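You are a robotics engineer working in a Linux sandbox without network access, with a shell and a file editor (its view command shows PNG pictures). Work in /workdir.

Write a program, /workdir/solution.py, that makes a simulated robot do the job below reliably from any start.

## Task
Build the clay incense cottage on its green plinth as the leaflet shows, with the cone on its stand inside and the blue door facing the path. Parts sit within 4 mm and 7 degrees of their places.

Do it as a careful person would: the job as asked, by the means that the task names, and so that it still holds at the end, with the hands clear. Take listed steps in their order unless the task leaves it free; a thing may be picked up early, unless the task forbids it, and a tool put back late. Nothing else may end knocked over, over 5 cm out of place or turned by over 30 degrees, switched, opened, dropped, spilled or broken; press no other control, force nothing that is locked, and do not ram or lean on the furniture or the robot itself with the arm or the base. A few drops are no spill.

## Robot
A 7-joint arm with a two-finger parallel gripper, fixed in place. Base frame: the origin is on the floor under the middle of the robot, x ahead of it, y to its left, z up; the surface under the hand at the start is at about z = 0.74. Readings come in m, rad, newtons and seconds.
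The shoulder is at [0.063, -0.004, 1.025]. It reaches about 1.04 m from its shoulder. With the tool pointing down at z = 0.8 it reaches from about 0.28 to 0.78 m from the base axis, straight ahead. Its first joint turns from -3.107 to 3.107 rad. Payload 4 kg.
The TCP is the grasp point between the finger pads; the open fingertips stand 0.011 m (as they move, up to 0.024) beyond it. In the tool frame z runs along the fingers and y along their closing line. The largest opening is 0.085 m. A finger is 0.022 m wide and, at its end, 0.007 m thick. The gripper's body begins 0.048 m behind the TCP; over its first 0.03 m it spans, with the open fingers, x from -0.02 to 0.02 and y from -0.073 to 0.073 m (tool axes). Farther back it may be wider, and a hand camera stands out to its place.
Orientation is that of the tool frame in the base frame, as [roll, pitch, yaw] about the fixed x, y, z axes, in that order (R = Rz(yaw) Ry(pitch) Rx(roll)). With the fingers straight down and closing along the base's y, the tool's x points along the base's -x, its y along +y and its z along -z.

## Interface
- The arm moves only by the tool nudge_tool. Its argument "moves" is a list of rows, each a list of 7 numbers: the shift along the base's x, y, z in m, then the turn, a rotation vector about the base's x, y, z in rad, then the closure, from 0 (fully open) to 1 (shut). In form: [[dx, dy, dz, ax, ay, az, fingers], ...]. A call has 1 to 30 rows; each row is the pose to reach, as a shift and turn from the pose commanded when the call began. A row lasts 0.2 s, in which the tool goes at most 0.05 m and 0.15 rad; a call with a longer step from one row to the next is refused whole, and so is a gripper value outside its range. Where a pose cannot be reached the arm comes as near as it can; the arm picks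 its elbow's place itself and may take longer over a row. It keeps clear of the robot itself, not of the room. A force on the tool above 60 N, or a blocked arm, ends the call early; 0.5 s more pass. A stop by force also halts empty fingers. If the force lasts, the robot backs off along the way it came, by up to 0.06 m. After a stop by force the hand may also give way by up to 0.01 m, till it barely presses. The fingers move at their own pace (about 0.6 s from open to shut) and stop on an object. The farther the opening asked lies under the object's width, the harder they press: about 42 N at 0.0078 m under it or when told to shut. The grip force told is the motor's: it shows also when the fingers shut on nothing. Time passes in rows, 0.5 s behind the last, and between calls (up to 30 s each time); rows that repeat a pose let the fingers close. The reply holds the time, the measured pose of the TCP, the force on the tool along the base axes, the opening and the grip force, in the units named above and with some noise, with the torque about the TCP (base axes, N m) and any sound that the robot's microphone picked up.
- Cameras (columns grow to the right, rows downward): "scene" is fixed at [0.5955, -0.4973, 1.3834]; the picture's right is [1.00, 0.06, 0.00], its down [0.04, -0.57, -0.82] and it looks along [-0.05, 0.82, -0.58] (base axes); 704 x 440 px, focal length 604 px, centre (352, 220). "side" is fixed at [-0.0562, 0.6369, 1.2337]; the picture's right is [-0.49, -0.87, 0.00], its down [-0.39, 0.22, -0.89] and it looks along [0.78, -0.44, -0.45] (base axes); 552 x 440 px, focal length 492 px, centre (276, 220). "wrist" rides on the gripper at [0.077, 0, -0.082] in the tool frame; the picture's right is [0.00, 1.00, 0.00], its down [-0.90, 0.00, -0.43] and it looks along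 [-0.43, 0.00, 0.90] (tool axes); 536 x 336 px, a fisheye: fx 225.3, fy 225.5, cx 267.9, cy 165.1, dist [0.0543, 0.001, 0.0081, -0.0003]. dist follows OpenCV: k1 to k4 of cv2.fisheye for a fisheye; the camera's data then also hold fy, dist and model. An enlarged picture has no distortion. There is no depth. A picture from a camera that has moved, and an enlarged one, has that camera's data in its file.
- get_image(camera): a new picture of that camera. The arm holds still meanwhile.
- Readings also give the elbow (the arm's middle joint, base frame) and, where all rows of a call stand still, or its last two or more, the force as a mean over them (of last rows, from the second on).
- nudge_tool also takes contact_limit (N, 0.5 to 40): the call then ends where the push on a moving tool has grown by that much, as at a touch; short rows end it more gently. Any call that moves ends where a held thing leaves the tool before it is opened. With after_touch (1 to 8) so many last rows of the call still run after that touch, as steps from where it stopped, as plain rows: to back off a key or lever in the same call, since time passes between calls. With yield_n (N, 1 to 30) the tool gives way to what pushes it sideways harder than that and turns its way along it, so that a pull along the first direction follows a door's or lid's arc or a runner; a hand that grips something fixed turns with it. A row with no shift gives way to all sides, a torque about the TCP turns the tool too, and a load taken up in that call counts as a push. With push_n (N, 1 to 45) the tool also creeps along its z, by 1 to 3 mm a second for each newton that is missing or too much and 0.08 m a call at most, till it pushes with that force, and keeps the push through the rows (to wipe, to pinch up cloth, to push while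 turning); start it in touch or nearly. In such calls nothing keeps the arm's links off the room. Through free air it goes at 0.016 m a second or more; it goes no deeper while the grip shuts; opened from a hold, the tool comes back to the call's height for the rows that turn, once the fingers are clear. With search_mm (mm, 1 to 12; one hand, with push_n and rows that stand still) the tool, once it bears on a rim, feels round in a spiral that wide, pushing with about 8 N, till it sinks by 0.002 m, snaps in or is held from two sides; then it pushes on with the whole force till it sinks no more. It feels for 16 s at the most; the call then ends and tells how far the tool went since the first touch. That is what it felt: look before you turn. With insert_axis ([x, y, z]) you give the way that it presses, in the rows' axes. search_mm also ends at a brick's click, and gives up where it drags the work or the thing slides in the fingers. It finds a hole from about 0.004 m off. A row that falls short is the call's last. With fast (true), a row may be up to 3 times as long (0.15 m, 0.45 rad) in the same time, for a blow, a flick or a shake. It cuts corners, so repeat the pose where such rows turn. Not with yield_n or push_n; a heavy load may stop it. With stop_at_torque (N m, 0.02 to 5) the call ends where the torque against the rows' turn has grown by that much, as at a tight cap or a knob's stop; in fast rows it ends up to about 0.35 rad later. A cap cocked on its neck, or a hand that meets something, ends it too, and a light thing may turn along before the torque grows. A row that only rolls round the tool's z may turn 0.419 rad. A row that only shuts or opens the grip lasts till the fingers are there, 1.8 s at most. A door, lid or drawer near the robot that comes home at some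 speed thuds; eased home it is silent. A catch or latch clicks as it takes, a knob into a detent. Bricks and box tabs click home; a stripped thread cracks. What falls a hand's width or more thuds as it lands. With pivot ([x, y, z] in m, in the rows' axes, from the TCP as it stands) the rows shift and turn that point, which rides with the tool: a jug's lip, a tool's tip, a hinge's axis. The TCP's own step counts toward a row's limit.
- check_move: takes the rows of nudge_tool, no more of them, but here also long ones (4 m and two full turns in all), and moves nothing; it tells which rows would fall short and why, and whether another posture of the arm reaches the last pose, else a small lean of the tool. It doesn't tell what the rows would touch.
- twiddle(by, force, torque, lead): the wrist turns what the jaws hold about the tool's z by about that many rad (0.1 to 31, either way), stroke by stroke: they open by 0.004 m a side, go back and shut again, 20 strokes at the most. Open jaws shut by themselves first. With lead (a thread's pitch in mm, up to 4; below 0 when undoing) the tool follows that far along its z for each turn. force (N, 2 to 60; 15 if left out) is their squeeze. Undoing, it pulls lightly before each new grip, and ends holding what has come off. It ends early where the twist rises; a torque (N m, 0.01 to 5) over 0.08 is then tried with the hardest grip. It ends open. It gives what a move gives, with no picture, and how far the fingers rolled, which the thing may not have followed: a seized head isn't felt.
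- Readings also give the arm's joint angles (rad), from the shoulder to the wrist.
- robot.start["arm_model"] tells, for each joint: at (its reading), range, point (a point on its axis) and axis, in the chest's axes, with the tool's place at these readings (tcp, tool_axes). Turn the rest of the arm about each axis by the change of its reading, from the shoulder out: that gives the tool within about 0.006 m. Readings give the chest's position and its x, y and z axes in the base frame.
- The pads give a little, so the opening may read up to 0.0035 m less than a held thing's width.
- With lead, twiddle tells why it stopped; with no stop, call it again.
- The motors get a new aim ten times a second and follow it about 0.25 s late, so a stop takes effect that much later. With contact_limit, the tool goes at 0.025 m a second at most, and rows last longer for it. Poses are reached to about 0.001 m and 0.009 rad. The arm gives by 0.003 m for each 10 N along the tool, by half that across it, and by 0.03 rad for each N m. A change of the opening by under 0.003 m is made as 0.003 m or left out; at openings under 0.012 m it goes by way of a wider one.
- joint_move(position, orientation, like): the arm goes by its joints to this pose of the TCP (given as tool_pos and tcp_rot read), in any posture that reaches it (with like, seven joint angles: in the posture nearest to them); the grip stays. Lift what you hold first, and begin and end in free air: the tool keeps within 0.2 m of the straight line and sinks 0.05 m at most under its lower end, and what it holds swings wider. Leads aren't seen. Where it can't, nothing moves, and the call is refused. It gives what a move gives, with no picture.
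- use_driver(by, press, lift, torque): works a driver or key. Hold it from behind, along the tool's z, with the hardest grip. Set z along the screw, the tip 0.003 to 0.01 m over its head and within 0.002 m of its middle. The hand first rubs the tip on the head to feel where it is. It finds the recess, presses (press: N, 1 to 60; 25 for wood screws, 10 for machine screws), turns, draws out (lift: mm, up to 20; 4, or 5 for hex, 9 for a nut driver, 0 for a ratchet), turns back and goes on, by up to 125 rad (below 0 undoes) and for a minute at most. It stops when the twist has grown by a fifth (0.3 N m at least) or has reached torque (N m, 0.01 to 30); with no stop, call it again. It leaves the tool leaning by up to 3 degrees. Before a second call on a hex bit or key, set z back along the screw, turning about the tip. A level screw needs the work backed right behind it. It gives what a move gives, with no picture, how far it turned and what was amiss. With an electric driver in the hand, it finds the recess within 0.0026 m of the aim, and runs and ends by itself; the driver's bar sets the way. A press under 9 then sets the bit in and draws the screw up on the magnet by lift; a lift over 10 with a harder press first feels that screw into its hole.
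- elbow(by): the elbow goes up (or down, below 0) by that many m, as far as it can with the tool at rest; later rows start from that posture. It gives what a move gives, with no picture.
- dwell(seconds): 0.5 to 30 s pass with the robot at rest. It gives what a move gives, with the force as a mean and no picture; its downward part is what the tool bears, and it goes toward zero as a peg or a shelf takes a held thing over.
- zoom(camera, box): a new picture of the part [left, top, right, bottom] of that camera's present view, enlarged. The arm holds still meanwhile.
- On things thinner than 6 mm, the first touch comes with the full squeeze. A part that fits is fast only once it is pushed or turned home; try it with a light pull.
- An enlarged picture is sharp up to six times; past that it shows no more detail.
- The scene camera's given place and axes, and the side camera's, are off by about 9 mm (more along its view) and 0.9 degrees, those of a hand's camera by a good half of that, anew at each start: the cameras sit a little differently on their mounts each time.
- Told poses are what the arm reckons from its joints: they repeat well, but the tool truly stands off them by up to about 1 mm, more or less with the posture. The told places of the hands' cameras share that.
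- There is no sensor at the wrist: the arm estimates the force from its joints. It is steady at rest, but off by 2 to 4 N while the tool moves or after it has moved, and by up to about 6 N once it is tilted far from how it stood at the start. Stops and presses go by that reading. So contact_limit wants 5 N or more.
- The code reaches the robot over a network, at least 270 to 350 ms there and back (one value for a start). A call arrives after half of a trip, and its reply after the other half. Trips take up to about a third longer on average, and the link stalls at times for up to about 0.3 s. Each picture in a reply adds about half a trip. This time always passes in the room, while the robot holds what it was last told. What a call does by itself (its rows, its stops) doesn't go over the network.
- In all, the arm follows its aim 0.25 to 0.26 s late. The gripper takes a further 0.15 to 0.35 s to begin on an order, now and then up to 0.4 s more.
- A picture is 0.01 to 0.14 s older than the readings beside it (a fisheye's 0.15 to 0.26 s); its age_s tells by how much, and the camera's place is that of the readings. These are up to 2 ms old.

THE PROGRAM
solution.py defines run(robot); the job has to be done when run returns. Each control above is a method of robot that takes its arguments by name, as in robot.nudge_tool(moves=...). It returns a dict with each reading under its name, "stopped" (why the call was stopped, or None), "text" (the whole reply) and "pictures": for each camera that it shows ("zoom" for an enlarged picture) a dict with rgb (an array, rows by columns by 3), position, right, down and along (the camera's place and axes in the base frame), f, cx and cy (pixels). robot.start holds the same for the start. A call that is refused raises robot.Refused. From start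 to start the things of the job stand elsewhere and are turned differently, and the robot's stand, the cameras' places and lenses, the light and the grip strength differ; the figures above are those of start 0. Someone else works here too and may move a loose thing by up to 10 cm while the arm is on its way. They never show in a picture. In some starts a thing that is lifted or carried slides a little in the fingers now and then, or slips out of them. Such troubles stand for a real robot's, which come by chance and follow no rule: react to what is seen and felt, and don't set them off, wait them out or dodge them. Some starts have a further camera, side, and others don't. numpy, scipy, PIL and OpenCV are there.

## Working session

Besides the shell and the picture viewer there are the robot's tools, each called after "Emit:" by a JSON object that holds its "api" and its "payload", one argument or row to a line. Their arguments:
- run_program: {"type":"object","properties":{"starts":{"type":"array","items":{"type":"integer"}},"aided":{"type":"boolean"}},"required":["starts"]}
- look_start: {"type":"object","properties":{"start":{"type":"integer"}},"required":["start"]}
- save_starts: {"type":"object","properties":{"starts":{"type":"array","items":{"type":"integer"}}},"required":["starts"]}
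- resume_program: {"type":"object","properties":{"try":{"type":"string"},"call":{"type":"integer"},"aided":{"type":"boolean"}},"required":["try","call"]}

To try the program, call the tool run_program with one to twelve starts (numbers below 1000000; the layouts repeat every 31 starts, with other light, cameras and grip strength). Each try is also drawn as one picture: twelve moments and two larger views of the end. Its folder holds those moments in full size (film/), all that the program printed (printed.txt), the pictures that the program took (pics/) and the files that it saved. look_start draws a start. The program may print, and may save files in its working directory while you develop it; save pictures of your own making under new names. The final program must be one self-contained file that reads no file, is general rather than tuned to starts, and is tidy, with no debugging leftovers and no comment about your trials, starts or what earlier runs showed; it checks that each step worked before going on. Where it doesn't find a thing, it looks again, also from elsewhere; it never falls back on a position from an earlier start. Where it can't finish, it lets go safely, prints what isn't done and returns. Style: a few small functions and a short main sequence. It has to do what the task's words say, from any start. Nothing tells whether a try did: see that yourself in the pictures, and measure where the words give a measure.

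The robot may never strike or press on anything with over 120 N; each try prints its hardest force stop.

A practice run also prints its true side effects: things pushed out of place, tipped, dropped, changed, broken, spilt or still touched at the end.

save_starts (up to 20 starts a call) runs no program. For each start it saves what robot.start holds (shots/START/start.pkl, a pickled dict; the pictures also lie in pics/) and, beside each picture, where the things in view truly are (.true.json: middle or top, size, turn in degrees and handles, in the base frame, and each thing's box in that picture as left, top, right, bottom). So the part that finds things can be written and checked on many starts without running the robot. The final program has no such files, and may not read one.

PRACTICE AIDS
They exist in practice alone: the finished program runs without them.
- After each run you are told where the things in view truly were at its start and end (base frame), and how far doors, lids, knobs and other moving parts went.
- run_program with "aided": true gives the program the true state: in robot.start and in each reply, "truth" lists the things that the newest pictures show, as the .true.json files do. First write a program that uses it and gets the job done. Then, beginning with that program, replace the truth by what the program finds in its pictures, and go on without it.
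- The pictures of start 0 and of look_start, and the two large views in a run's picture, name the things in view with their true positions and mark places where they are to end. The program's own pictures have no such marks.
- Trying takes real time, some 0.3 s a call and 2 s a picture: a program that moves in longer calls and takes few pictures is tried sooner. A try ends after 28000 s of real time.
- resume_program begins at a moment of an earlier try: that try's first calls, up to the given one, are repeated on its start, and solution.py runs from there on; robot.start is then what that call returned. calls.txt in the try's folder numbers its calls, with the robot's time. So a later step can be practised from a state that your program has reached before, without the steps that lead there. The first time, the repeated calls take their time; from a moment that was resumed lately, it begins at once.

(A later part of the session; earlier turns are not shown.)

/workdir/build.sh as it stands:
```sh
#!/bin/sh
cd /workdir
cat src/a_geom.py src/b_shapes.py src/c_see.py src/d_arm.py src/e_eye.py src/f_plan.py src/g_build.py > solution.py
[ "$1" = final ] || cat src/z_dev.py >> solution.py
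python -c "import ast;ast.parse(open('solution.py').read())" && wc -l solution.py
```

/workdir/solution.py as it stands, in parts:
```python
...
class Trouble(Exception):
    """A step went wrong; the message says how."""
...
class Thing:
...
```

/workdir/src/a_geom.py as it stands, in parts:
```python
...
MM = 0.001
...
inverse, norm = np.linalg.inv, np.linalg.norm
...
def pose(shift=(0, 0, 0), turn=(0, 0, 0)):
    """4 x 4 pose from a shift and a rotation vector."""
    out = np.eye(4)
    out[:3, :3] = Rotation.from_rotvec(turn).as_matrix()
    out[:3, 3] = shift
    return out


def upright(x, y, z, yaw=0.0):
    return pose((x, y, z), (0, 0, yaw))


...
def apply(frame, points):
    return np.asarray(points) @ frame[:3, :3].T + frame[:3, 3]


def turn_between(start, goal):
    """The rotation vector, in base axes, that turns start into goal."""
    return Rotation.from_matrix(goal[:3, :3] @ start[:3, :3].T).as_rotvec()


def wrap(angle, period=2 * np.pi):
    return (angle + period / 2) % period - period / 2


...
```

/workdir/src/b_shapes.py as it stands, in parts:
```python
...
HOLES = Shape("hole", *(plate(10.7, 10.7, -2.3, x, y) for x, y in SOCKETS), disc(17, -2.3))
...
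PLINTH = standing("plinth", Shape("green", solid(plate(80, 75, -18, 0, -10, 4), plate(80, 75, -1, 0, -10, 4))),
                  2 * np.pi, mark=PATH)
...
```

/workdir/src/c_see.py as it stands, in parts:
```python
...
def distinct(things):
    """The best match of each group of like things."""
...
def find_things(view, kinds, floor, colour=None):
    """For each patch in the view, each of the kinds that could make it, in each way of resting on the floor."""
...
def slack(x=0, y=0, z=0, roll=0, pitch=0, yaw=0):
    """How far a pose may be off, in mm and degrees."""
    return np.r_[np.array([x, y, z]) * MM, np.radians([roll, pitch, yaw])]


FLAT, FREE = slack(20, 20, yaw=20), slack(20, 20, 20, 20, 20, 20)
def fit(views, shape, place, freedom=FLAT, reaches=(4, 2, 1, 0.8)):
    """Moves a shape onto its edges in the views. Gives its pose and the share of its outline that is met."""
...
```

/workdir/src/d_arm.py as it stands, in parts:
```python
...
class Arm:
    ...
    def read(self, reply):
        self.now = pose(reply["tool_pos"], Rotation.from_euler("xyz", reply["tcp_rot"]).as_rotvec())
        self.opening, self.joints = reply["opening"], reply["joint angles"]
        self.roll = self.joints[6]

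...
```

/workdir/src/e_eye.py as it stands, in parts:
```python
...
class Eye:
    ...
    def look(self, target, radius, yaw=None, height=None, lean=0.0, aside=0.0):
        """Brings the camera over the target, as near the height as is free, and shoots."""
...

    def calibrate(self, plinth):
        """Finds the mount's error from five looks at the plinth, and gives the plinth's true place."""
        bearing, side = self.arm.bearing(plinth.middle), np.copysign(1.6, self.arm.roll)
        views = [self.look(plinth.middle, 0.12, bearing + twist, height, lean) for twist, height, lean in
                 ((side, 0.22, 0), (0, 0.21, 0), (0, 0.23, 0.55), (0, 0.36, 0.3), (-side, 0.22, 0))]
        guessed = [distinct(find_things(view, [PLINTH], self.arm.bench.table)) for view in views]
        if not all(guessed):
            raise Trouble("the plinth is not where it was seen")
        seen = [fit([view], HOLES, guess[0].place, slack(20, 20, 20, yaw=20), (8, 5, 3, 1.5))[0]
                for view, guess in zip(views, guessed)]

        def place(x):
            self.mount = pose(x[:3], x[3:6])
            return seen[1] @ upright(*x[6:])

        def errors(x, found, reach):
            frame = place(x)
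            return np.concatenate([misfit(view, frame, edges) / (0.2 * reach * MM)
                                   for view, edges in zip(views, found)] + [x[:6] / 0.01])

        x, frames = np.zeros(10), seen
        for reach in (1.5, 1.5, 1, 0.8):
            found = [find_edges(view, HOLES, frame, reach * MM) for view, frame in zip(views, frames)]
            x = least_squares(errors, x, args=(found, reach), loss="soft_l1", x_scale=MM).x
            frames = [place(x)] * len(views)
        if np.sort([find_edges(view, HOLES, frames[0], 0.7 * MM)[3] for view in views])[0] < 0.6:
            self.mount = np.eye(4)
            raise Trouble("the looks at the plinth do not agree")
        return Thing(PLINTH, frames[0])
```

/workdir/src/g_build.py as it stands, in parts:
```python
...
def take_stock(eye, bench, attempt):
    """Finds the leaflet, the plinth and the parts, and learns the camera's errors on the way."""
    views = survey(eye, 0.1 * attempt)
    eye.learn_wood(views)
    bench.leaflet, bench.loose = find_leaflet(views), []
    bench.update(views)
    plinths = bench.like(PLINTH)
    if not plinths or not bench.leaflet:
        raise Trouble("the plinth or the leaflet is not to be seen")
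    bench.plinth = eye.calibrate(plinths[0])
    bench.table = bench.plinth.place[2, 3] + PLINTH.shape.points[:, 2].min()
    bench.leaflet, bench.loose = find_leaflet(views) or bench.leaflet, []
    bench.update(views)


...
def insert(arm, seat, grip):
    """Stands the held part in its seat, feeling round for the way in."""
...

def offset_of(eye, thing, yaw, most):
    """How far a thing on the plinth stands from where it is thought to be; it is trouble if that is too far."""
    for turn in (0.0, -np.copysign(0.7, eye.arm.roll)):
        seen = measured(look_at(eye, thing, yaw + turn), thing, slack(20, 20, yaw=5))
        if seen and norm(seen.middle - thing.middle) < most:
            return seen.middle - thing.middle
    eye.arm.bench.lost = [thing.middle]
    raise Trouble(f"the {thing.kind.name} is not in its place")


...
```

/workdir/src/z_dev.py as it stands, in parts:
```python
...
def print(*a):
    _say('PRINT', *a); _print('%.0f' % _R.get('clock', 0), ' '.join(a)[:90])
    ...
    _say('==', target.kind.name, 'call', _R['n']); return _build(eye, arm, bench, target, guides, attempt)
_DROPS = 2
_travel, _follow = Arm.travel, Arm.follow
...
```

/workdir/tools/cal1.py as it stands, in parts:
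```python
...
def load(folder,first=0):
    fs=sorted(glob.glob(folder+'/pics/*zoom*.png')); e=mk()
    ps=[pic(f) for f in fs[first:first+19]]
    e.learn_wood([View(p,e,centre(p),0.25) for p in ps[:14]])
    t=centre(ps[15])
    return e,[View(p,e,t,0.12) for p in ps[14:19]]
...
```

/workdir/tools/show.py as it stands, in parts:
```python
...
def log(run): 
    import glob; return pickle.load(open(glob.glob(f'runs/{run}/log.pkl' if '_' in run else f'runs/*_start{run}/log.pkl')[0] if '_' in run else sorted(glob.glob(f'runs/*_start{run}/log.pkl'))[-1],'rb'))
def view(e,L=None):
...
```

```bash
cd /workdir && cat > tools/cal3.py <<'E'
import sys,pickle,os; sys.path.insert(0,'/workdir/tools')
from cal1 import *
from multiprocessing import Pool
def own(folder):
    try:
        e,views=load(folder)
        guessed=[distinct(find_things(v,[PLINTH],0.74)) for v in views]
        r=[fit([v],HOLES,g[0].place,slack(20,20,20,yaw=20),(8,5,3,1.5,1)) for v,g in zip(views,guessed)]
        return folder,[v.told for v in views],[p for p,q in r],[q for p,q in r]
    except Exception as x: return folder,None,None,str(x)
if __name__=='__main__':
    fs=sorted(glob.glob('runs/02[0-4]_start*')+glob.glob('runs/017_start*'))
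    with Pool(2) as p: out=p.map(own,fs)
    pickle.dump(out,open('tmp/own.pkl','wb')); print(len(out),[ (o[0],o[3]) for o in out if o[1] is None])
E
time python tools/cal3.py; cat > tools/cal4.py <<'E'
import sys,pickle,os; sys.path.insert(0,'/workdir/tools')
from cal1 import *
def solve(told,seen,sp=0.7*MM,sy=0.003,pm=(0.005,0.009)):
    local=[inverse(t)@s for t,s in zip(told,seen)]
    def res(x):
        F=seen[1]@upright(*x[6:]); M=pose(x[:3],x[3:6])
        return np.array([np.r_[(t@M@l-F)[:3,3],turn_between(F,t@M@l)[2]] for t,l in zip(told,local)])
    x=least_squares(lambda x:np.r_[(res(x)/[sp,sp,sp,sy]).ravel(),x[:3]/pm[0],x[3:6]/pm[1]],np.zeros(10),x_scale=MM).x
    return x,res(x)
if __name__=='__main__':
    for f,told,seen,q in pickle.load(open('tmp/own.pkl','rb')):
        if told is None: continue
        x,r=solve(told,seen)
        print(f[5:].ljust(16),'q%.2f'%min(q),'mount',(x[:6]*1000).round(1),'res xy',(norm(r[:,:2],axis=1)*1000).round(1),'z%.1f yaw%.1f'%(abs(r[:,2]).max()*1000,abs(r[:,3]).max()*1000))
E
python tools/cal4.py
```

```text
59 []
017_start10      q0.99 mount [-9.5  0.2 -7.5 -0.  -6.8 -0.4] res xy [0.2 0.2 0.5 0.1 0.1] z0.3 yaw0.4
017_start14      q0.98 mount [ -0.1  -2.4 -10.8   3.2   8.4  -1.5] res xy [0.3 0.2 0.5 0.3 0.2] z0.5 yaw0.9
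017_start18      q0.99 mount [ 1.4 -1.9 -3.6 -4.7  3.4 -1.3] res xy [0.2 0.1 0.2 0.2 0.2] z0.7 yaw1.2
017_start32      q0.98 mount [ 4.  -4.9 -2.8  3.7  2.9  0.9] res xy [0.1 0.1 0.  0.  0.1] z0.6 yaw0.7
017_start34      q0.98 mount [ 2.5  2.   4.5 -2.7  4.6 -0.1] res xy [0.2 0.1 0.1 0.2 0.2] z0.5 yaw1.2
017_start36      q0.99 mount [-2.2  1.5 -2.7 -0.9 -7.   1.9] res xy [0.1 0.1 0.3 0.1 0.1] z0.5 yaw0.9
017_start38      q0.98 mount [ 3.7  1.   6.8  3.4  2.5 -0.9] res xy [0.2 0.3 0.3 0.2 0.2] z0.5 yaw0.9
017_start42      q0.99 mount [ 0.6  0.1 -2.1  0.5 -5.  -1.1] res xy [0.1 0.1 0.2 0.3 0.2] z0.7 yaw1.0
020_start45      q0.98 mount [ 7.2  3.5  2.5 -2.7 -2.8  0.4] res xy [0.1 0.4 0.2 0.4 0.1] z0.5 yaw0.9
020_start47      q0.98 mount [ -6.1   0.2  -0.8  -0.4 -12.   -2.3] res xy [0.1 0.2 0.1 0.3 0.2] z0.4 yaw1.3
020_start50      q0.97 mount [ 0.8  0.8  0.2 -4.5 -7.2 -0.6] res xy [0.1 0.1 0.  0.2 0. ] z0.5 yaw0.6
020_start63      q0.99 mount [ 1.5 -0.6 -4.7 -4.7 -0.3  1.6] res xy [0.1 0.4 0.2 0.2 0. ] z0.3 yaw1.1
020_start66      q0.99 mount [-0.1  0.2  0.3 -4.4 -0.4  1.7] res xy [0.1 0.1 0.2 0.1 0. ] z0.5 yaw0.9
020_start68      q0.98 mount [-1.9  0.1 -3.5 -1.2 -0.6 -0.5] res xy [0.1 0.3 0.2 0.1 0. ] z0.7 yaw0.7
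020_start70      q0.98 mount [ 0.4  1.7 -0.8 -0.2 -0.7 -2.7] res xy [0.2 0.1 0.2 0.1 0.2] z0.6 yaw2.0
020_start71      q0.99 mount [ -0.8  -4.7 -10.3   2.1   1.1   1.9] res xy [0.3 0.3 0.4 0.2 0.3] z0.4 yaw1.0
021_start65      q0.98 mount [ 3.6 -0.6  8.4 -1.5 -2.7 -0.4] res xy [0.2 0.2 0.4 0.1 0.2] z0.8 yaw1.5
021_start67      q0.99 mount [ 6.6  1.8 -4.1  0.4  5.   3. ] res xy [0.2 0.2 0.3 0.2 0.1] z0.4 yaw1.1
021_start69      q0.99 mount [-5.1 -5.7 -5.4 -4.1 -1.8 -0.2] res xy [0.1 0.2 0.1 0.3 0.2] z0.4 yaw1.0
021_start73      q0.99 mount [ 1.7  1.8 -2.7  2.2 -6.6  1.3] res xy [0.2 0.2 0.1 0.2 0.1] z0.7 yaw1.4
021_start74      q0.99 mount [ 2.9  3.3 -5.2  3.  -0.  -4.2] res xy [0.1 0.1 0.5 0.3 0.1] z0.5 yaw1.1
021_start75      q0.98 mount [ 3.3 -3.3  3.   3.9  7.8 -0.9] res xy [0.2 0.2 0.2 0.1 0.2] z0.4 yaw1.1
021_start76      q0.99 mount [ 0.3 -3.3  2.2  5.4 -1.5  6.3] res xy [0.2 0.3 0.5 0.3 0.2] z0.2 yaw0.5
021_start77      q0.97 mount [ 2.2 -1.2 -1.1 -8.3 -2.9 -6.7] res xy [0.2 0.3 0.5 0.1 0.2] z0.5 yaw1.8
021_start78      q0.99 mount [-0.7  4.1 -4.2  1.4 -0.7 -1.2] res xy [0.1 0.1 0.3 0.1 0.1] z0.3 yaw0.8
021_start79      q0.99 mount [-5.2 -6.9  4.  -2.4 -2.1  1. ] res xy [0.1 0.2 0.4 0.2 0.1] z0.5 yaw0.7
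021_start80      q0.99 mount [ 1.   1.4 -1.2 -0.8 -2.8  1.5] res xy [0.1 0.2 0.1 0.1 0.1] z0.5 yaw0.3
021_start81      q0.98 mount [ -2.2   4.7   4.8  -0.7 -12.3  -4.6] res xy [0.  0.4 0.3 0.3 0.1] z0.6 yaw1.4
022_start100     q0.99 mount [ 6.1 -2.7  0.3  2.3  4.3  4.7] res xy [0.2 0.2 0.3 0.1 0.2] z0.7 yaw0.8
022_start104     q0.98 mount [-4.8 -0.5 -5.5  2.3 -1.1 -6.7] res xy [0.2 0.2 0.6 0.2 0.2] z0.5 yaw1.4
022_start110     q0.99 mount [ 3.3 -0.7  1.4  3.3 -2.  -1.9] res xy [0.1 0.2 0.2 0.1 0. ] z0.6 yaw1.1
022_start50      q0.99 mount [ 0.5  0.5  1.  -4.9 -6.3 -0.1] res xy [0.2 0.  0.  0.2 0.1] z0.2 yaw0.5
022_start70      q0.98 mount [ 0.6  2.  -0.8  1.5 -1.6 -2.5] res xy [0.1 0.  0.2 0.  0.1] z0.7 yaw1.6
022_start71      q0.98 mount [ -0.7  -4.8 -10.1   1.8   1.3   2. ] res xy [0.2 0.3 0.4 0.2 0.2] z0.3 yaw0.6
022_start97      q0.99 mount [ 0.7 -0.9  4.3 -2.  -0.3 -0.3] res xy [0.1 0.1 0.3 0.2 0.1] z0.4 yaw1.4
022_start98      q0.99 mount [ 1.3  1.8  3.9  0.6 -5.2  0.2] res xy [0.2 0.4 0.1 0.2 0.2] z0.5 yaw0.7
023_start20      q0.98 mount [-1.4 -1.2 -3.8 -3.7  3.6 -1.2] res xy [0.1 0.1 0.2 0.1 0.2] z0.4 yaw1.4
023_start21      q0.98 mount [ 4.8 -6.4 -2.4  7.   4.7  2.6] res xy [0.1 0.2 0.1 0.1 0.2] z0.7 yaw0.6
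023_start22      q0.98 mount [-2.7 -3.8 -0.3  3.   4.7  1.2] res xy [0.1 0.1 0.2 0.2 0.1] z0.8 yaw1.2
023_start23      q0.99 mount [ 2.  -2.9  2.7  3.8 -6.6 -4.6] res xy [0.3 0.3 0.4 0.4 0.3] z0.5 yaw1.8
023_start24      q0.98 mount [-2.4 -0.8 -4.7 -3.6  5.2  1.5] res xy [0.1 0.2 0.2 0.4 0.1] z0.5 yaw0.2
023_start25      q0.97 mount [-1.5 -1.7 -3.5  7.7  0.7  0.8] res xy [0.1 0.2 0.2 0.2 0.2] z0.3 yaw0.9
023_start26      q0.98 mount [ 0.3 -1.   6.4  2.1  1.3 -0.1] res xy [0.1 0.4 0.4 0.1 0.1] z0.6 yaw0.6
023_start27      q0.98 mount [ 0.7 -1.7  4.8 -4.7  0.8  1. ] res xy [0.2 0.2 0.2 0.1 0.1] z0.6 yaw0.5
023_start28      q0.99 mount [-4.1 -0.5  7.7 -4.6 -3.8 -3.2] res xy [0.2 0.4 0.4 0.2 0.3] z0.5 yaw1.4
023_start29      q0.99 mount [ -1.5   2.1  -3.3   0.1 -10.8   1. ] res xy [0.  0.4 0.2 0.3 0. ] z0.4 yaw0.5
023_start30      q0.97 mount [ 0.5 -3.   3.5  1.8 -1.3 -2.4] res xy [0.1 0.1 0.3 0.1 0.1] z0.2 yaw0.4
024_start1013    q0.98 mount [ 3.9  1.2 -2.7  3.8  1.2  1.4] res xy [0.1 0.1 0.2 0.2 0.1] z0.4 yaw0.9
024_start203040  q0.96 mount [ 4.  -4.   2.8 -2.7 -2.2  1.8] res xy [0.  0.2 0.3 0.2 0. ] z0.4 yaw1.2
024_start2047    q0.97 mount [-5.9 -0.7 -4.7  3.4 -5.4 13.7] res xy [1.  0.7 1.2 0.4 1.1] z1.4 yaw3.0
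024_start3119    q0.98 mount [ 2.6 -0.3  5.4 -5.2 -2.7  1.3] res xy [0.1 0.2 0.3 0.2 0.1] z0.6 yaw1.0
024_start4242    q0.99 mount [ 0.7 -3.9  5.   2.5  6.2 -3. ] res xy [0.3 0.1 0.4 0.1 0.3] z0.7 yaw1.6
024_start515151  q0.99 mount [-1.2 -0.1 -6.2 10.3  1.8  7.3] res xy [0.2 0.2 0.7 0.4 0.3] z0.5 yaw1.1
024_start5557    q0.98 mount [-0.6  4.9 -6.1 -5.2 -3.4 -1. ] res xy [0.1 0.3 0.4 0.1 0.1] z0.4 yaw0.4
024_start6871    q0.99 mount [  0.4   1.5 -10.   -4.7   5.8  -1.1] res xy [0.2 0.4 0.5 0.3 0.2] z0.4 yaw0.6
024_start70001   q0.98 mount [ 2.3  1.   5.7 -6.7  9.1 -4.1] res xy [0.2 0.3 0.5 0.2 0.2] z0.5 yaw0.9
024_start81234   q0.99 mount [-3.5  1.5 -4.7 -7.9  7.4 -0.8] res xy [0.3 0.3 0.2 0.4 0.3] z0.4 yaw0.5
024_start92345   q0.98 mount [-0.7 -5.4  7.8  5.6  1.5 -2.8] res xy [0.3 0.2 0.7 0.2 0.1] z0.5 yaw0.5
024_start987654  q0.99 mount [ 4.6 -1.6  6.1 -8.1 -1.8 -1.1] res xy [0.1 0.1 0.4 0.3 0.1] z0.9 yaw1.2
real	1m35.421s
user	2m51.891s
sys	0m2.301s
```

```bash
cd /workdir && cat > tools/cal5.py <<'E'
import sys,pickle,os; sys.path.insert(0,'/workdir/tools')
from cal4 import *
D={o[0][5:]:o for o in pickle.load(open('tmp/own.pkl','rb'))}
for k in ('024_start2047','017_start32','020_start63'):
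    f,told,seen,q=D[k]; x,r=solve(told,seen); print(k)
    fs=sorted(glob.glob(f+'/pics/*zoom*.json'))[14:19]
    for t,s,rr,j in zip(told,seen,r,fs):
        d=json.load(open(j)); im=Image.open(j.replace('.json','.png'))
        print('  cam',t[:3,3],'along',t[:3,2],'right',t[:3,0],'f',d['f'],d['cx'],d['cy'],im.size,'age',d['age_s'],'own',(s[:3,3]*1000).round(1),'res',(rr*1000).round(1))
    print('  wrist',open(f+'/pics/000_wrist.json').read())
E
python tools/cal5.py; sed -n 40,60p runs/024_start2047/calls.txt;  sed -n 40,60p runs/017_start32/calls.txt
```

```text
024_start2047
  cam [0.669 0.234 0.968] along [-0.095  0.259 -0.961] right [-0.943 -0.332  0.003] f 417.9 266.7 413.7 (536, 536) age 0.242 own [673.5 245.7 754.1] res [0.4 0.9 1.4 1.2]
  cam [0.67  0.234 0.959] along [-0.237 -0.089 -0.967] right [ 0.358 -0.934 -0.002] f 399.1 267.7 398.6 (536, 536) age 0.251 own [680.  236.9 752.5] res [ 0.2 -0.7 -0.  -0.6]
  cam [0.67  0.234 0.979] along [ 0.091  0.04  -0.995] right [ 0.361 -0.933 -0.004] f 467.4 264.5 201.4 (536, 536) age 0.232 own [682.5 236.2 751.8] res [ 0.8 -0.8 -0.3 -1.8]
  cam [0.67  0.234 1.109] along [-0.135 -0.053 -0.989] right [ 0.358 -0.934  0.001] f 759.7 268.6 391.2 (536, 536) age 0.248 own [679.7 236.9 751.7] res [-0.4  0.1 -0.7 -1.8]
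  cam [0.67  0.235 0.969] along [ 0.106 -0.251 -0.962] right [0.922 0.388 0.   ] f 417.9 269.0 413.6 (536, 536) age 0.246 own [685.7 244.9 752.3] res [-1.   0.5 -0.3  3. ]
  wrist {"position": [0.3307, 0.2108, 1.1693], "right": [-0.0045, 1.0, -0.0002], "down": [0.9044, 0.0041, 0.4267], "along": [0.4267, 0.0017, -0.9044], "f": 225.3, "cx": 267.9, "cy": 165.1, "fy": 225.5, "dist": [0.0543, 0.001, 0.0081, -0.0003], "model": "fisheye", "age_s": 0.238}
017_start32
  cam [0.662 0.248 0.968] along [ 0.107 -0.248 -0.963] right [ 0.917  0.399 -0.001] f 417.3 268.5 412.9 (536, 536) age 0.197 own [679.2 239.1 756. ] res [-0.1 -0.1 -0.1  0.1]
  cam [0.662 0.248 0.959] along [-0.232 -0.089 -0.969] right [ 0.378 -0.926 -0.005] f 398.8 268.8 398.7 (536, 536) age 0.197 own [673.6 248.6 756. ] res [ 0.  -0.1  0.2  0.1]
  cam [0.662 0.248 0.978] along [ 0.099  0.044 -0.994] right [ 0.379 -0.925 -0.003] f 466.7 268.8 200.9 (536, 536) age 0.21 own [674.3 249.  754.2] res [ 0.   0.   0.2 -0.4]
  cam [0.661 0.248 1.108] along [-0.13  -0.046 -0.99 ] right [ 0.378 -0.926 -0.007] f 758.0 266.4 390.0 (536, 536) age 0.187 own [673.  249.  754.7] res [-0.   0.  -0.6 -0.5]
  cam [0.662 0.248 0.969] along [-0.09   0.25  -0.964] right [-0.936 -0.352 -0.004] f 417.9 269.0 412.4 (536, 536) age 0.189 own [683.2 254.4 756.3] res [0.  0.1 0.3 0.7]
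  wrist {"position": [0.3799, -0.0528, 1.1414], "right": [0.0016, 1.0, 0.0011], "down": [0.9021, -0.0019, 0.4315], "along": [0.4315, 0.0003, -0.9021], "f": 225.3, "cx": 267.9, "cy": 165.1, "fy": 225.5, "dist": [0.0543, 0.001, 0.0081, -0.0003], "model": "fisheye", "age_s": 0.18}
020_start63
  cam [0.672 0.245 0.969] along [ 0.111 -0.25  -0.962] right [0.918 0.396 0.003] f 417.9 267.6 413.3 (536, 536) age 0.172 own [680.3 243.7 752.1] res [-0.1  0.   0.3 -0.6]
  cam [0.674 0.244 0.958] along [-0.232 -0.096 -0.968] right [ 0.369 -0.929  0.004] f 399.3 268.7 398.5 (536, 536) age 0.178 own [679.7 246.4 751.7] res [-0.4  0.1 -0.2 -0.5]
  cam [0.674 0.244 0.979] along [ 0.097  0.04  -0.994] right [ 0.365 -0.931 -0.002] f 467.6 264.8 200.8 (536, 536) age 0.17 own [682.  246.9 751.4] res [ 0.2  0.  -0.1  1.1]
  cam [0.674 0.244 1.109] along [-0.133 -0.053 -0.99 ] right [ 0.368 -0.93   0.   ] f 759.1 267.2 391.2 (536, 536) age 0.182 own [681.4 246.6 751.3] res [ 0.2 -0.1 -0.3 -0.5]
  cam [0.673 0.243 0.969] along [-0.092  0.255 -0.963] right [-0.941 -0.339 -0.   ] f 418.1 266.6 413.8 (536, 536) age 0.162 own [682.6 246.6 752.2] res [0.  0.  0.3 0.4]
  wrist {"position": [0.0657, 0.4307, 1.1647], "right": [0.0023, 1.0, -0.0014], "down": [0.9024, -0.0014, 0.431], "along": [0.431, -0.0023, -0.9024], "f": 225.3, "cx": 267.9, "cy": 165.1, "fy": 225.5, "dist": [0.0543, 0.001, 0.0081, -0.0003], "model": "fisheye", "age_s": 0.191}
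40 61.8 s nudge_tool
41 62.8 s nudge_tool
42 63.1 s zoom
43 86.1 s nudge_tool
44 87.2 s nudge_tool
45 87.5 s zoom
46 92.6 s nudge_tool
47 93.6 s nudge_tool
48 93.9 s zoom
49 96.4 s nudge_tool
50 97.4 s nudge_tool
51 97.8 s zoom
52 100.2 s nudge_tool
53 101.2 s nudge_tool
54 101.6 s zoom
55 106.6 s nudge_tool
56 107.7 s nudge_tool
57 108.0 s zoom
58 116.3 s nudge_tool
59 117.3 s nudge_tool
60 117.7 s zoom
40 67.2 s nudge_tool
41 67.6 s zoom
42 70.5 s nudge_tool
43 71.6 s nudge_tool
44 71.9 s zoom
45 93.5 s nudge_tool
46 94.5 s nudge_tool
47 94.8 s zoom
48 99.9 s nudge_tool
49 100.9 s nudge_tool
50 101.2 s zoom
51 103.6 s nudge_tool
52 104.6 s nudge_tool
53 104.9 s zoom
54 107.3 s nudge_tool
55 108.3 s nudge_tool
56 108.6 s zoom
57 113.7 s nudge_tool
58 114.7 s nudge_tool
59 115.0 s zoom
60 137.8 s nudge_tool
```

View /workdir/runs/024_start2047/film.png

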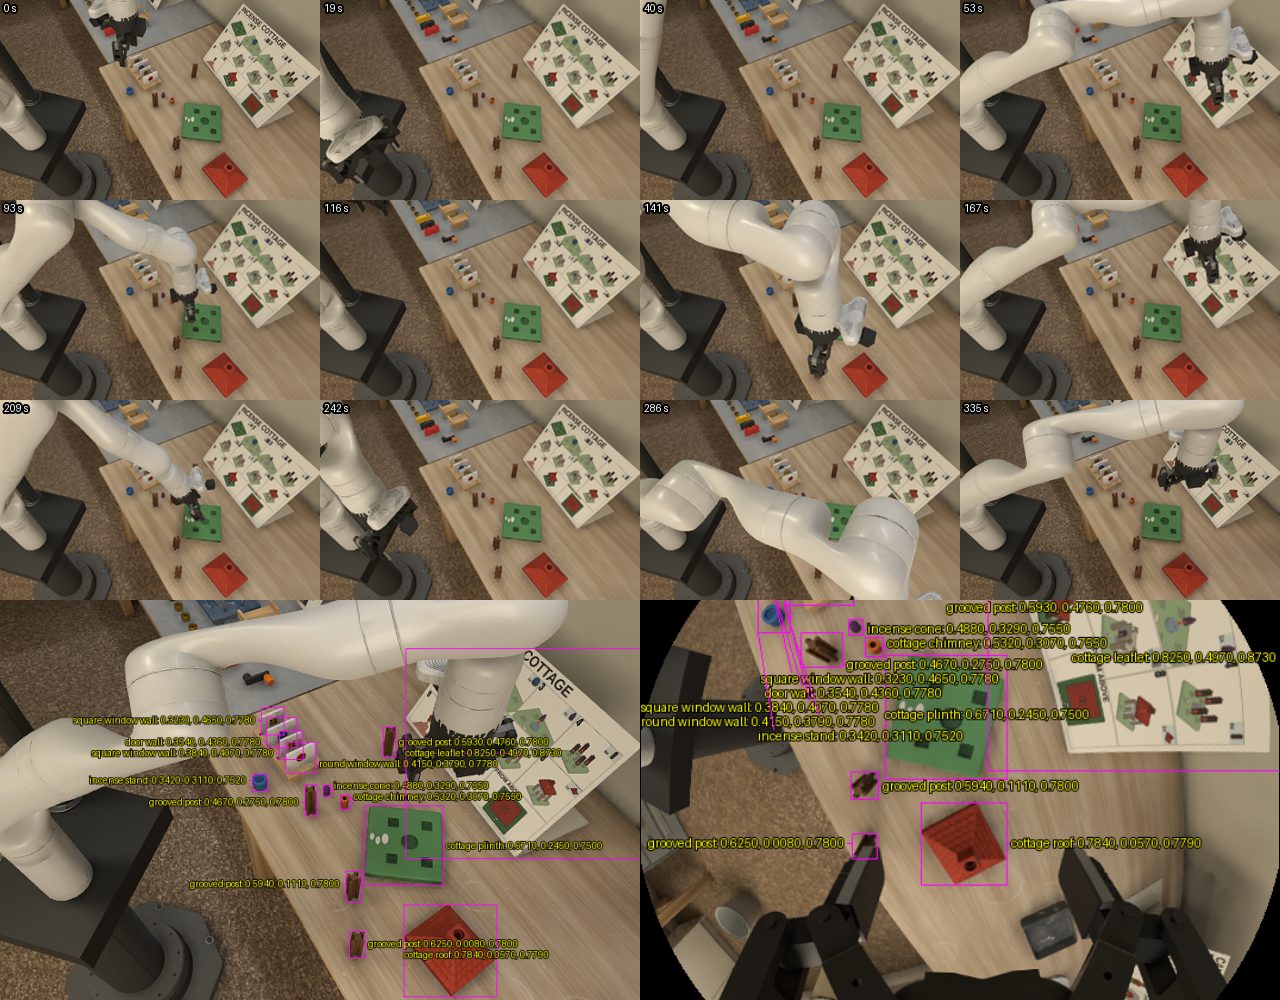

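```bash
cd /workdir && python - <<'E'
import sys; sys.path.insert(0,'/workdir/tools')
from cal4 import *
for first in (0,19,38):
    e,views=load('runs/024_start2047',first)
    guessed=[distinct(find_things(v,[PLINTH],0.74)) for v in views]
    r=[fit([v],HOLES,g[0].place,slack(20,20,20,yaw=20),(8,5,3,1.5,1)) for v,g in zip(views,guessed)]
    seen=[p for p,q in r]; x,res=solve([v.told for v in views],seen); print('mount',(x[:6]*1000).round(1))
    for v,s,rr in zip(views,seen,res):
        p,q=fit([v],HOLES,s,FREE,(1.5,1,0.8))
        print('  right',v.told[:3,0],'own',(s[:3,3]*1000).round(1),'res',(rr*1000).round(1),'free normal',(p[:2,2]*1000).round(0))
E
```

```text
mount [-5.9 -0.7 -4.7  3.4 -5.4 13.7]
  right [-0.943 -0.332  0.003] own [673.5 245.7 754.1] res [0.4 0.9 1.4 1.2] free normal [ 2. 11.]
  right [ 0.358 -0.934 -0.002] own [680.  236.9 752.5] res [ 0.2 -0.7 -0.  -0.6] free normal [ 5. 11.]
  right [ 0.361 -0.933 -0.004] own [682.5 236.2 751.8] res [ 0.8 -0.8 -0.3 -1.8] free normal [ 3. 13.]
  right [ 0.358 -0.934  0.001] own [679.7 236.9 751.7] res [-0.4  0.1 -0.7 -1.8] free normal [6. 6.]
  right [0.922 0.388 0.   ] own [685.7 244.9 752.3] res [-1.   0.5 -0.3  3. ] free normal [5. 9.]
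mount [-5.9 -0.7 -4.6  3.9 -5.9 12.4]
  right [-0.941 -0.339  0.003] own [673.3 245.5 754. ] res [0.4 0.8 1.5 1.7] free normal [ 2. 12.]
  right [ 0.358 -0.934 -0.   ] own [679.9 236.7 752.1] res [ 0.1 -0.8 -0.3 -0.7] free normal [ 6. 12.]
  right [ 0.363 -0.932 -0.   ] own [682.4 236.2 751.8] res [ 0.7 -0.8 -0.2 -2.3] free normal [ 2. 13.]
  right [ 0.364 -0.931 -0.003] own [679.7 236.7 751.7] res [-0.4  0.2 -0.6 -1.7] free normal [-0.  4.]
  right [0.922 0.387 0.   ] own [685.9 245.  752.1] res [-0.9  0.5 -0.4  2.9] free normal [10. 11.]
mount [-5.5 -0.9 -4.6  3.  -6.6 12.3]
  right [-0.943 -0.333  0.001] own [673.7 245.9 754.3] res [0.5 1.  1.5 1.7] free normal [ 4. 10.]
  right [ 0.362 -0.932 -0.003] own [680.  236.9 752.4] res [ 0.1 -0.9 -0.2 -0.9] free normal [ 5. 12.]
  right [ 0.362 -0.932 -0.005] own [682.5 236.6 751.8] res [ 0.7 -0.7 -0.4 -1.1] free normal [ 2. 11.]
  right [ 0.362 -0.932 -0.002] own [679.9 236.7 752.2] res [-0.3 -0.1 -0.3 -1.8] free normal [ 6. 11.]
  right [ 0.922  0.388 -0.001] own [685.6 245.  752.2] res [-1.1  0.6 -0.6  2.2] free normal [9. 9.]
```

```bash
cd /workdir && cat > tools/cal6.py <<'E'
import sys,pickle,os; sys.path.insert(0,'/workdir/tools')
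from cal4 import *
D={o[0]:o for o in pickle.load(open('tmp/own.pkl','rb'))}
rows=[]
for f,(_,told,seen,q) in D.items():
    if not os.path.exists(f+'/log.pkl') or f[5:8] in ('020','022'): continue
    L=pickle.load(open(f+'/log.pkl','rb'))
    L=L[0] if isinstance(L,tuple) else L
    if isinstance(L,dict): L=L.get('log',L)
    obs=[]
    for v in L:
        if not v['truth'] or not v['fits'] or not any(k in v['tag'] for k in ('pick_up','offset_of')): continue
        ft=v['fits'][-1]
        if ft['share']<0.8 or ft['colour'] in ('hole','green'): continue
        P=np.vstack(ft['pieces']); mid=apply(ft['end'],(P.min(0)+P.max(0))/2)
        t=min(v['truth'],key=lambda t:norm(np.array(t['centre'])-mid)); c=np.array(t['centre'])
        if norm((c-mid)[:2])>0.004: continue
        top=apply(ft['end'],[0,0,P[:,2].max()*0.75])
        obs.append((v['told'],v['mount'],top,c[:2]+(top-mid)[:2],v['tool']))
    rows.append((f,told,seen,obs,L[-1]['mount']))
print(len(rows),'runs',sum(len(r[3]) for r in rows),'obs')
def errs(obs,M,dz):
    out=[]
    for T,M0,p,c,tool in obs:
        l=apply(inverse(T@M0),p); C=T@M; ray=C[:3,:3]@l
        q=C[:3,3]+ray*(p[2]+dz-C[2,3])/ray[2]; out.append(np.r_[q[:2]-c,0]@tool[:3,:2])
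    return np.array(out)*1000
def report(name,get):
    E=[errs(obs,*get(told,seen,M0)) for f,told,seen,obs,M0 in rows]
    B=np.array([e.mean(0) for e in E]); A=np.vstack(E)
    print(name.ljust(34),'rms x,y',np.sqrt((A**2).mean(0)),'run bias mean',B.mean(0),'sd',B.std(0),'max',abs(B).max(0))
report('edge level (logged)',lambda told,seen,M0:(M0,0))
for sp,sy,pm in ((0.7,0.003,(0.005,0.009)),(0.4,0.002,(0.005,0.009)),(0.5,0.002,(0.005,0.005)),(0.3,0.001,(0.005,0.005)),(0.3,0.002,(0.01,0.01)),(0.5,0.005,(0.005,0.005))):
    def get(told,seen,M0):
        x,r=solve(told,seen,sp*MM,sy,pm); M=pose(x[:3],x[3:6])
        z0=(told[1]@M0@inverse(told[1])@seen[1])[2,3]
        return M,(seen[1]@upright(*x[6:]))[2,3]-z0
    report(str((sp,sy,pm)),get)
    _,told,seen,q=D['runs/024_start2047']; x,r=solve(told,seen,sp*MM,sy,pm); F=seen[1]@upright(*x[6:])
    print('      2047: mount',(x[:6]*1000).round(1),'hole',(F[:3,3]*1000).round(1),'yaw %.2f'%np.degrees(np.arctan2(F[1,0],F[0,0])),'worst',norm(r[:,:3],axis=1).max()*1000)
E
python tools/cal6.py
```

```text
20 runs 953 obs
edge level (logged)                rms x,y [0.751 0.691] run bias mean [-0.138 -0.137] sd [0.567 0.47 ] max [1.205 1.008]
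(0.7, 0.003, (0.005, 0.009))       rms x,y [0.781 0.685] run bias mean [-0.161 -0.151] sd [0.593 0.456] max [1.208 0.891]
      2047: mount [-5.9 -0.7 -4.7  3.4 -5.4 13.7] hole [680.  244.2 756.9] yaw -82.52 worst 1.69438290332977
(0.4, 0.002, (0.005, 0.009))       rms x,y [0.736 0.679] run bias mean [-0.125 -0.146] sd [0.548 0.456] max [1.144 0.95 ]
      2047: mount [-6.3 -0.6 -5.3  3.9 -5.7 23.4] hole [680.  244.2 757.5] yaw -83.06 worst 1.5870437317454291
(0.5, 0.002, (0.005, 0.005))       rms x,y [0.74  0.696] run bias mean [-0.136 -0.152] sd [0.546 0.467] max [1.158 0.881]
      2047: mount [-6.  -0.7 -5.1  2.8 -4.3  9.9] hole [680.  244.2 757.4] yaw -82.30 worst 1.751597855064257
(0.3, 0.001, (0.005, 0.005))       rms x,y [0.727 0.678] run bias mean [-0.117 -0.132] sd [0.537 0.458] max [1.126 0.928]
      2047: mount [-5.9 -0.6 -5.4  3.6 -6.5 18.2] hole [680.  244.2 757.7] yaw -82.78 worst 1.6425901870884676
(0.3, 0.002, (0.01, 0.01))         rms x,y [0.727 0.682] run bias mean [-0.107 -0.15 ] sd [0.541 0.459] max [1.111 0.979]
      2047: mount [-6.7 -0.5 -5.6  4.  -5.1 28.8] hole [680.  244.2 757.9] yaw -83.36 worst 1.5363425393932484
(0.5, 0.005, (0.005, 0.005))       rms x,y [0.74  0.706] run bias mean [-0.136 -0.171] sd [0.546 0.473] max [1.158 0.896]
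      2047: mount [-6.5 -0.7 -5.1  2.8 -2.5 10.2] hole [680.  244.1 757.4] yaw -82.29 worst 1.764908740608152
```

```bash
cd /workdir && python - <<'E'
p='src/e_eye.py'
s=open(p).read()
i=s.index('    def calibrate(')
s=s[:i]+'''    def calibrate(self, plinth, tolerance):
        """Finds the mount's error from five looks at the plinth, and gives the plinth's true place."""
        bearing, side = self.arm.bearing(plinth.middle), np.copysign(1.6, self.arm.roll)
        views = [self.look(plinth.middle, 0.12, bearing + twist, height, lean) for twist, height, lean in
                 ((side, 0.22, 0), (0, 0.21, 0), (0, 0.23, 0.55), (0, 0.36, 0.3), (-side, 0.22, 0))]
        guessed = [distinct(find_things(view, [PLINTH], self.arm.bench.table)) for view in views]
        if not all(guessed):
            raise Trouble("the plinth is not where it was seen")
        seen, shares = zip(*(fit([view], HOLES, guess[0].place, slack(20, 20, 20, yaw=20), (8, 5, 3, 1.5, 1))
                             for view, guess in zip(views, guessed)))

        def errors(x):
            """How far each look, in shift and yaw, puts the plinth from x[6:] if the mount is off by x[:6]."""
            frame, mount = seen[1] @ upright(*x[6:]), pose(x[:3], x[3:6])
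            places = (view.told @ mount @ inverse(view.camera) @ place for view, place in zip(views, seen))
            return np.array([[*(place - frame)[:3, 3], turn_between(frame, place)[2]] for place in places])

        look_spread, mount_spread = [0.5 * MM] * 3 + [0.002], 0.005
        x = least_squares(lambda x: np.r_[(errors(x) / look_spread).ravel(), x[:6] / mount_spread], np.zeros(10)).x
        if min(shares) < 0.6 or norm(errors(x)[:, :3], axis=1).max() > tolerance:
            raise Trouble("the looks at the plinth do not agree")
        self.mount = pose(x[:3], x[3:6])
        return Thing(PLINTH, seen[1] @ upright(*x[6:]))
'''
open(p,'w').write(s)
p='src/g_build.py'
s=open(p).read()
s=s.replace("eye.calibrate(plinths[0])","eye.calibrate(plinths[0], (2 + attempt) * MM)")
open(p,'w').write(s)
p='src/z_dev.py'
s=open(p).read()
s=s.replace("_DROPS = 2","_DROPS = 0")
open(p,'w').write(s)
E
sed -n 56,100p src/z_dev.py; ./build.sh final; awk 'length>120' solution.py
python - <<'E'
import sys,types; sys.path.insert(0,'/workdir/tools')
from cal1 import *
for f in ('runs/024_start2047','runs/024_start1013','runs/024_start515151'):
    e,views=load(f); it=iter(views)
    e.arm=types.SimpleNamespace(bearing=lambda p:0,roll=1,bench=types.SimpleNamespace(table=0.74)); e.look=lambda *a:next(it)
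    t=e.calibrate(Thing(PLINTH,np.eye(4)),2*MM); print(f,t.middle*1000,np.degrees(np.arctan2(t.place[1,0],t.place[0,0])),e.mount[:3,3]*1000)
E
./build.sh
```

```text
    _R.setdefault('np', []).append(0)
    _say('==', target.kind.name, 'call', _R['n']); return _build(eye, arm, bench, target, guides, attempt)
_DROPS = 0
_travel, _follow = Arm.travel, Arm.follow
def _travel2(self, goal):
    k = self.held and self.held.kind
    if not k or _R.get('src') is self.source or len(self.bench.built) not in _R['drops']: return _travel(self, goal)
    _R['src'] = self.source; _R['drops'].remove(len(self.bench.built)); rng = _R['rng']; ways = []
    self.follow = ways.append; _travel(self, goal); del self.follow
    way = ways[0]; n = int(rng.uniform(0, .9) * len(way)) + 1
    self.follow(way[:n]); self.held = None; self.set_opening(self.opening + .006); self.robot.dwell(seconds=1.0)
    self.bench.lost = [self.now[:3, 3]]
    raise Trouble('DROPPED at %d/%d %s' % (n, len(way), self.now[:3, 3]))
Arm.travel = _travel2
class _Robot:
    def __init__(self, robot):
        self.r, self.start, self.Refused = robot, robot.start, robot.Refused
        rng = np.random.default_rng(int(abs(robot.start['tool_pos'][1]) * 1e4)); _R.update(rng=rng, drops=set(rng.choice(12, _DROPS, False).tolist()))
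        _R.update(n=0, clock=0, truth=robot.start.get('truth'), start=robot.start.get('truth'), last={})
    def __getattr__(self, name):
        def call(**k):
            t0 = time.time(); r = getattr(self.r, name)(**k); _R['t' + name] = _R.get('t' + name, 0) + time.time() - t0; _R['n'] += 1; _R['clock'] = r.get('clock', _R['clock'])
            if name == 'zoom':
                _R['rgb'] = r['pictures']['zoom']['rgb']; _R['truth'] = r.get('truth')
            else:
                touch = 'as much as was asked' in str(r['stopped'])
                if r['stopped'] and not touch or 'reach' in r['text'] or 'sound' in r or 'hear' in r['text']:
                    _say('   !!', _R['n'], r['stopped'], r['text'][-150:].replace('\n', ' '), np.round(r['joint angles'], 1), np.round(r['tool_pos'], 3), r['opening'], np.round(r['wrist_force'], 0))
                _R['force'] = np.round(r['wrist_force'], 0); _R.setdefault('q', []).append(r['joint angles'])
                if name == 'joint_move': _print('joint_move from', np.round(_R['q'][-2:][0], 1))
            return r
        return call
_run = run
def run(robot):
    t0 = time.time()
    try: _run(_Robot(robot))
    except Exception:
        _say(traceback.format_exc()); _print(traceback.format_exc()[-600:])
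    finally:
        _print('pecks', ' '.join(map(str, _R.get('np', []))), 'pics', len(_LOG), 'real %.0f' % (time.time() - t0))
        _say('q', np.min(_R['q'], 0), np.max(_R['q'], 0)); pickle.dump(_LOG, open('log.pkl', 'wb')); open('log.txt', 'w').write('\n'.join(_TXT) + '\n')
1137 solution.py
runs/024_start2047 [670.052 242.839 747.867] -82.29572281385686 [-6.022 -0.75  -5.12 ]
runs/024_start1013 [612.39  370.457 748.96 ] -131.9811018464028 [ 4.078  1.131 -2.953]
runs/024_start515151 [588.407 213.864 747.394] 38.001765563162856 [-1.11  -0.266 -6.807]
1233 solution.py
```

```bash
cd /workdir && cat > tools/cal7.py <<'E'
import sys,pickle,os; sys.path.insert(0,'/workdir/tools')
from cal4 import *
D={o[0]:o for o in pickle.load(open('tmp/own.pkl','rb'))}
rows=[]
for f,(_,told,seen,q) in D.items():
    if not os.path.exists(f+'/log.pkl'): continue
    L=pickle.load(open(f+'/log.pkl','rb'))
    t=[t for t in L[15]['truth'] if 'plinth' in t['name']][0]
    rows.append((f,told,seen,t,L[-1]['mount']))
print(len(rows),rows[0][3])
yaw=lambda F:np.degrees(np.arctan2(F[1,0],F[0,0]))
def rep(name,get):
    e=np.array([[wrap(yaw(F)-t['yaw'],360),(F[2,3]-t['centre'][2])*1000] for f,told,seen,t,M in rows for F in [get(told,seen,M)]])
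    print(name.ljust(36),'yaw rms %.2f max %.2f'%(np.sqrt((e[:,0]**2).mean()),abs(e[:,0]).max()),'z mean %.2f sd %.2f'%(e[:,1].mean(),e[:,1].std()))
rep('uncorrected',lambda told,seen,M:seen[1])
rep('old',lambda told,seen,M:told[1]@M@inverse(told[1])@seen[1])
for sp,sy,pm in ((0.5,0.002,(0.005,0.005)),(0.3,0.001,(0.005,0.005)),(0.3,0.002,(0.005,0.005)),(0.2,0.001,(0.005,0.005)),(0.2,0.001,(0.005,0.008)),(0.3,0.0005,(0.005,0.005)),(0.1,0.001,(0.005,0.005))):
    rep(str((sp,sy,pm)),lambda told,seen,M:seen[1]@upright(*solve(told,seen,sp*MM,sy,pm)[0][6:]))
E
python tools/cal7.py
```

```text
Traceback (most recent call last):
  File "/workdir/tools/cal7.py", line 10, in <module>
    print(len(rows),rows[0][3])
    ~~~~~^^^^^^^^^^^^^^^^^^^^^^
  File "/workdir/solution.py", line 1148, in print
    _say('PRINT', *a); _print('%.0f' % _R.get('clock', 0), ' '.join(a)[:90])
                                                           ~~~~~~~~^^^
TypeError: sequence item 0: expected str instance, int found
```

```bash
cd /workdir && ./build.sh final && python tools/cal7.py
```

```text
1137 solution.py
36 {'name': 'cottage plinth', 'centre': [0.652, 0.133, 0.75], 'size': [0.16, 0.15, 0.02], 'yaw': 34.0, 'tilt': 0, 'foot_top_z': [0.74, 0.76]}
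uncorrected                          yaw rms 0.39 max 0.96 z mean 6.31 sd 5.15
old                                  yaw rms 0.34 max 0.82 z mean 7.57 sd 0.73
(0.5, 0.002, (0.005, 0.005))         yaw rms 0.33 max 0.78 z mean 7.34 sd 0.79
(0.3, 0.001, (0.005, 0.005))         yaw rms 0.31 max 0.73 z mean 7.41 sd 0.72
(0.3, 0.002, (0.005, 0.005))         yaw rms 0.31 max 0.73 z mean 7.41 sd 0.72
(0.2, 0.001, (0.005, 0.005))         yaw rms 0.31 max 0.74 z mean 7.44 sd 0.73
(0.2, 0.001, (0.005, 0.008))         yaw rms 0.32 max 0.76 z mean 7.44 sd 0.73
(0.3, 0.0005, (0.005, 0.005))        yaw rms 0.31 max 0.74 z mean 7.41 sd 0.72
(0.1, 0.001, (0.005, 0.005))         yaw rms 0.33 max 0.76 z mean 7.46 sd 0.74
```

```bash
cd /workdir && sed -i 's/look_spread, mount_spread = \[0.5 \* MM\]/look_spread, mount_spread = [0.4 * MM]/' src/e_eye.py && ./build.sh && grep -n "look_spread, m" solution.py
```

```text
1233 solution.py
771:        look_spread, mount_spread = [0.4 * MM] * 3 + [0.002], 0.005
```

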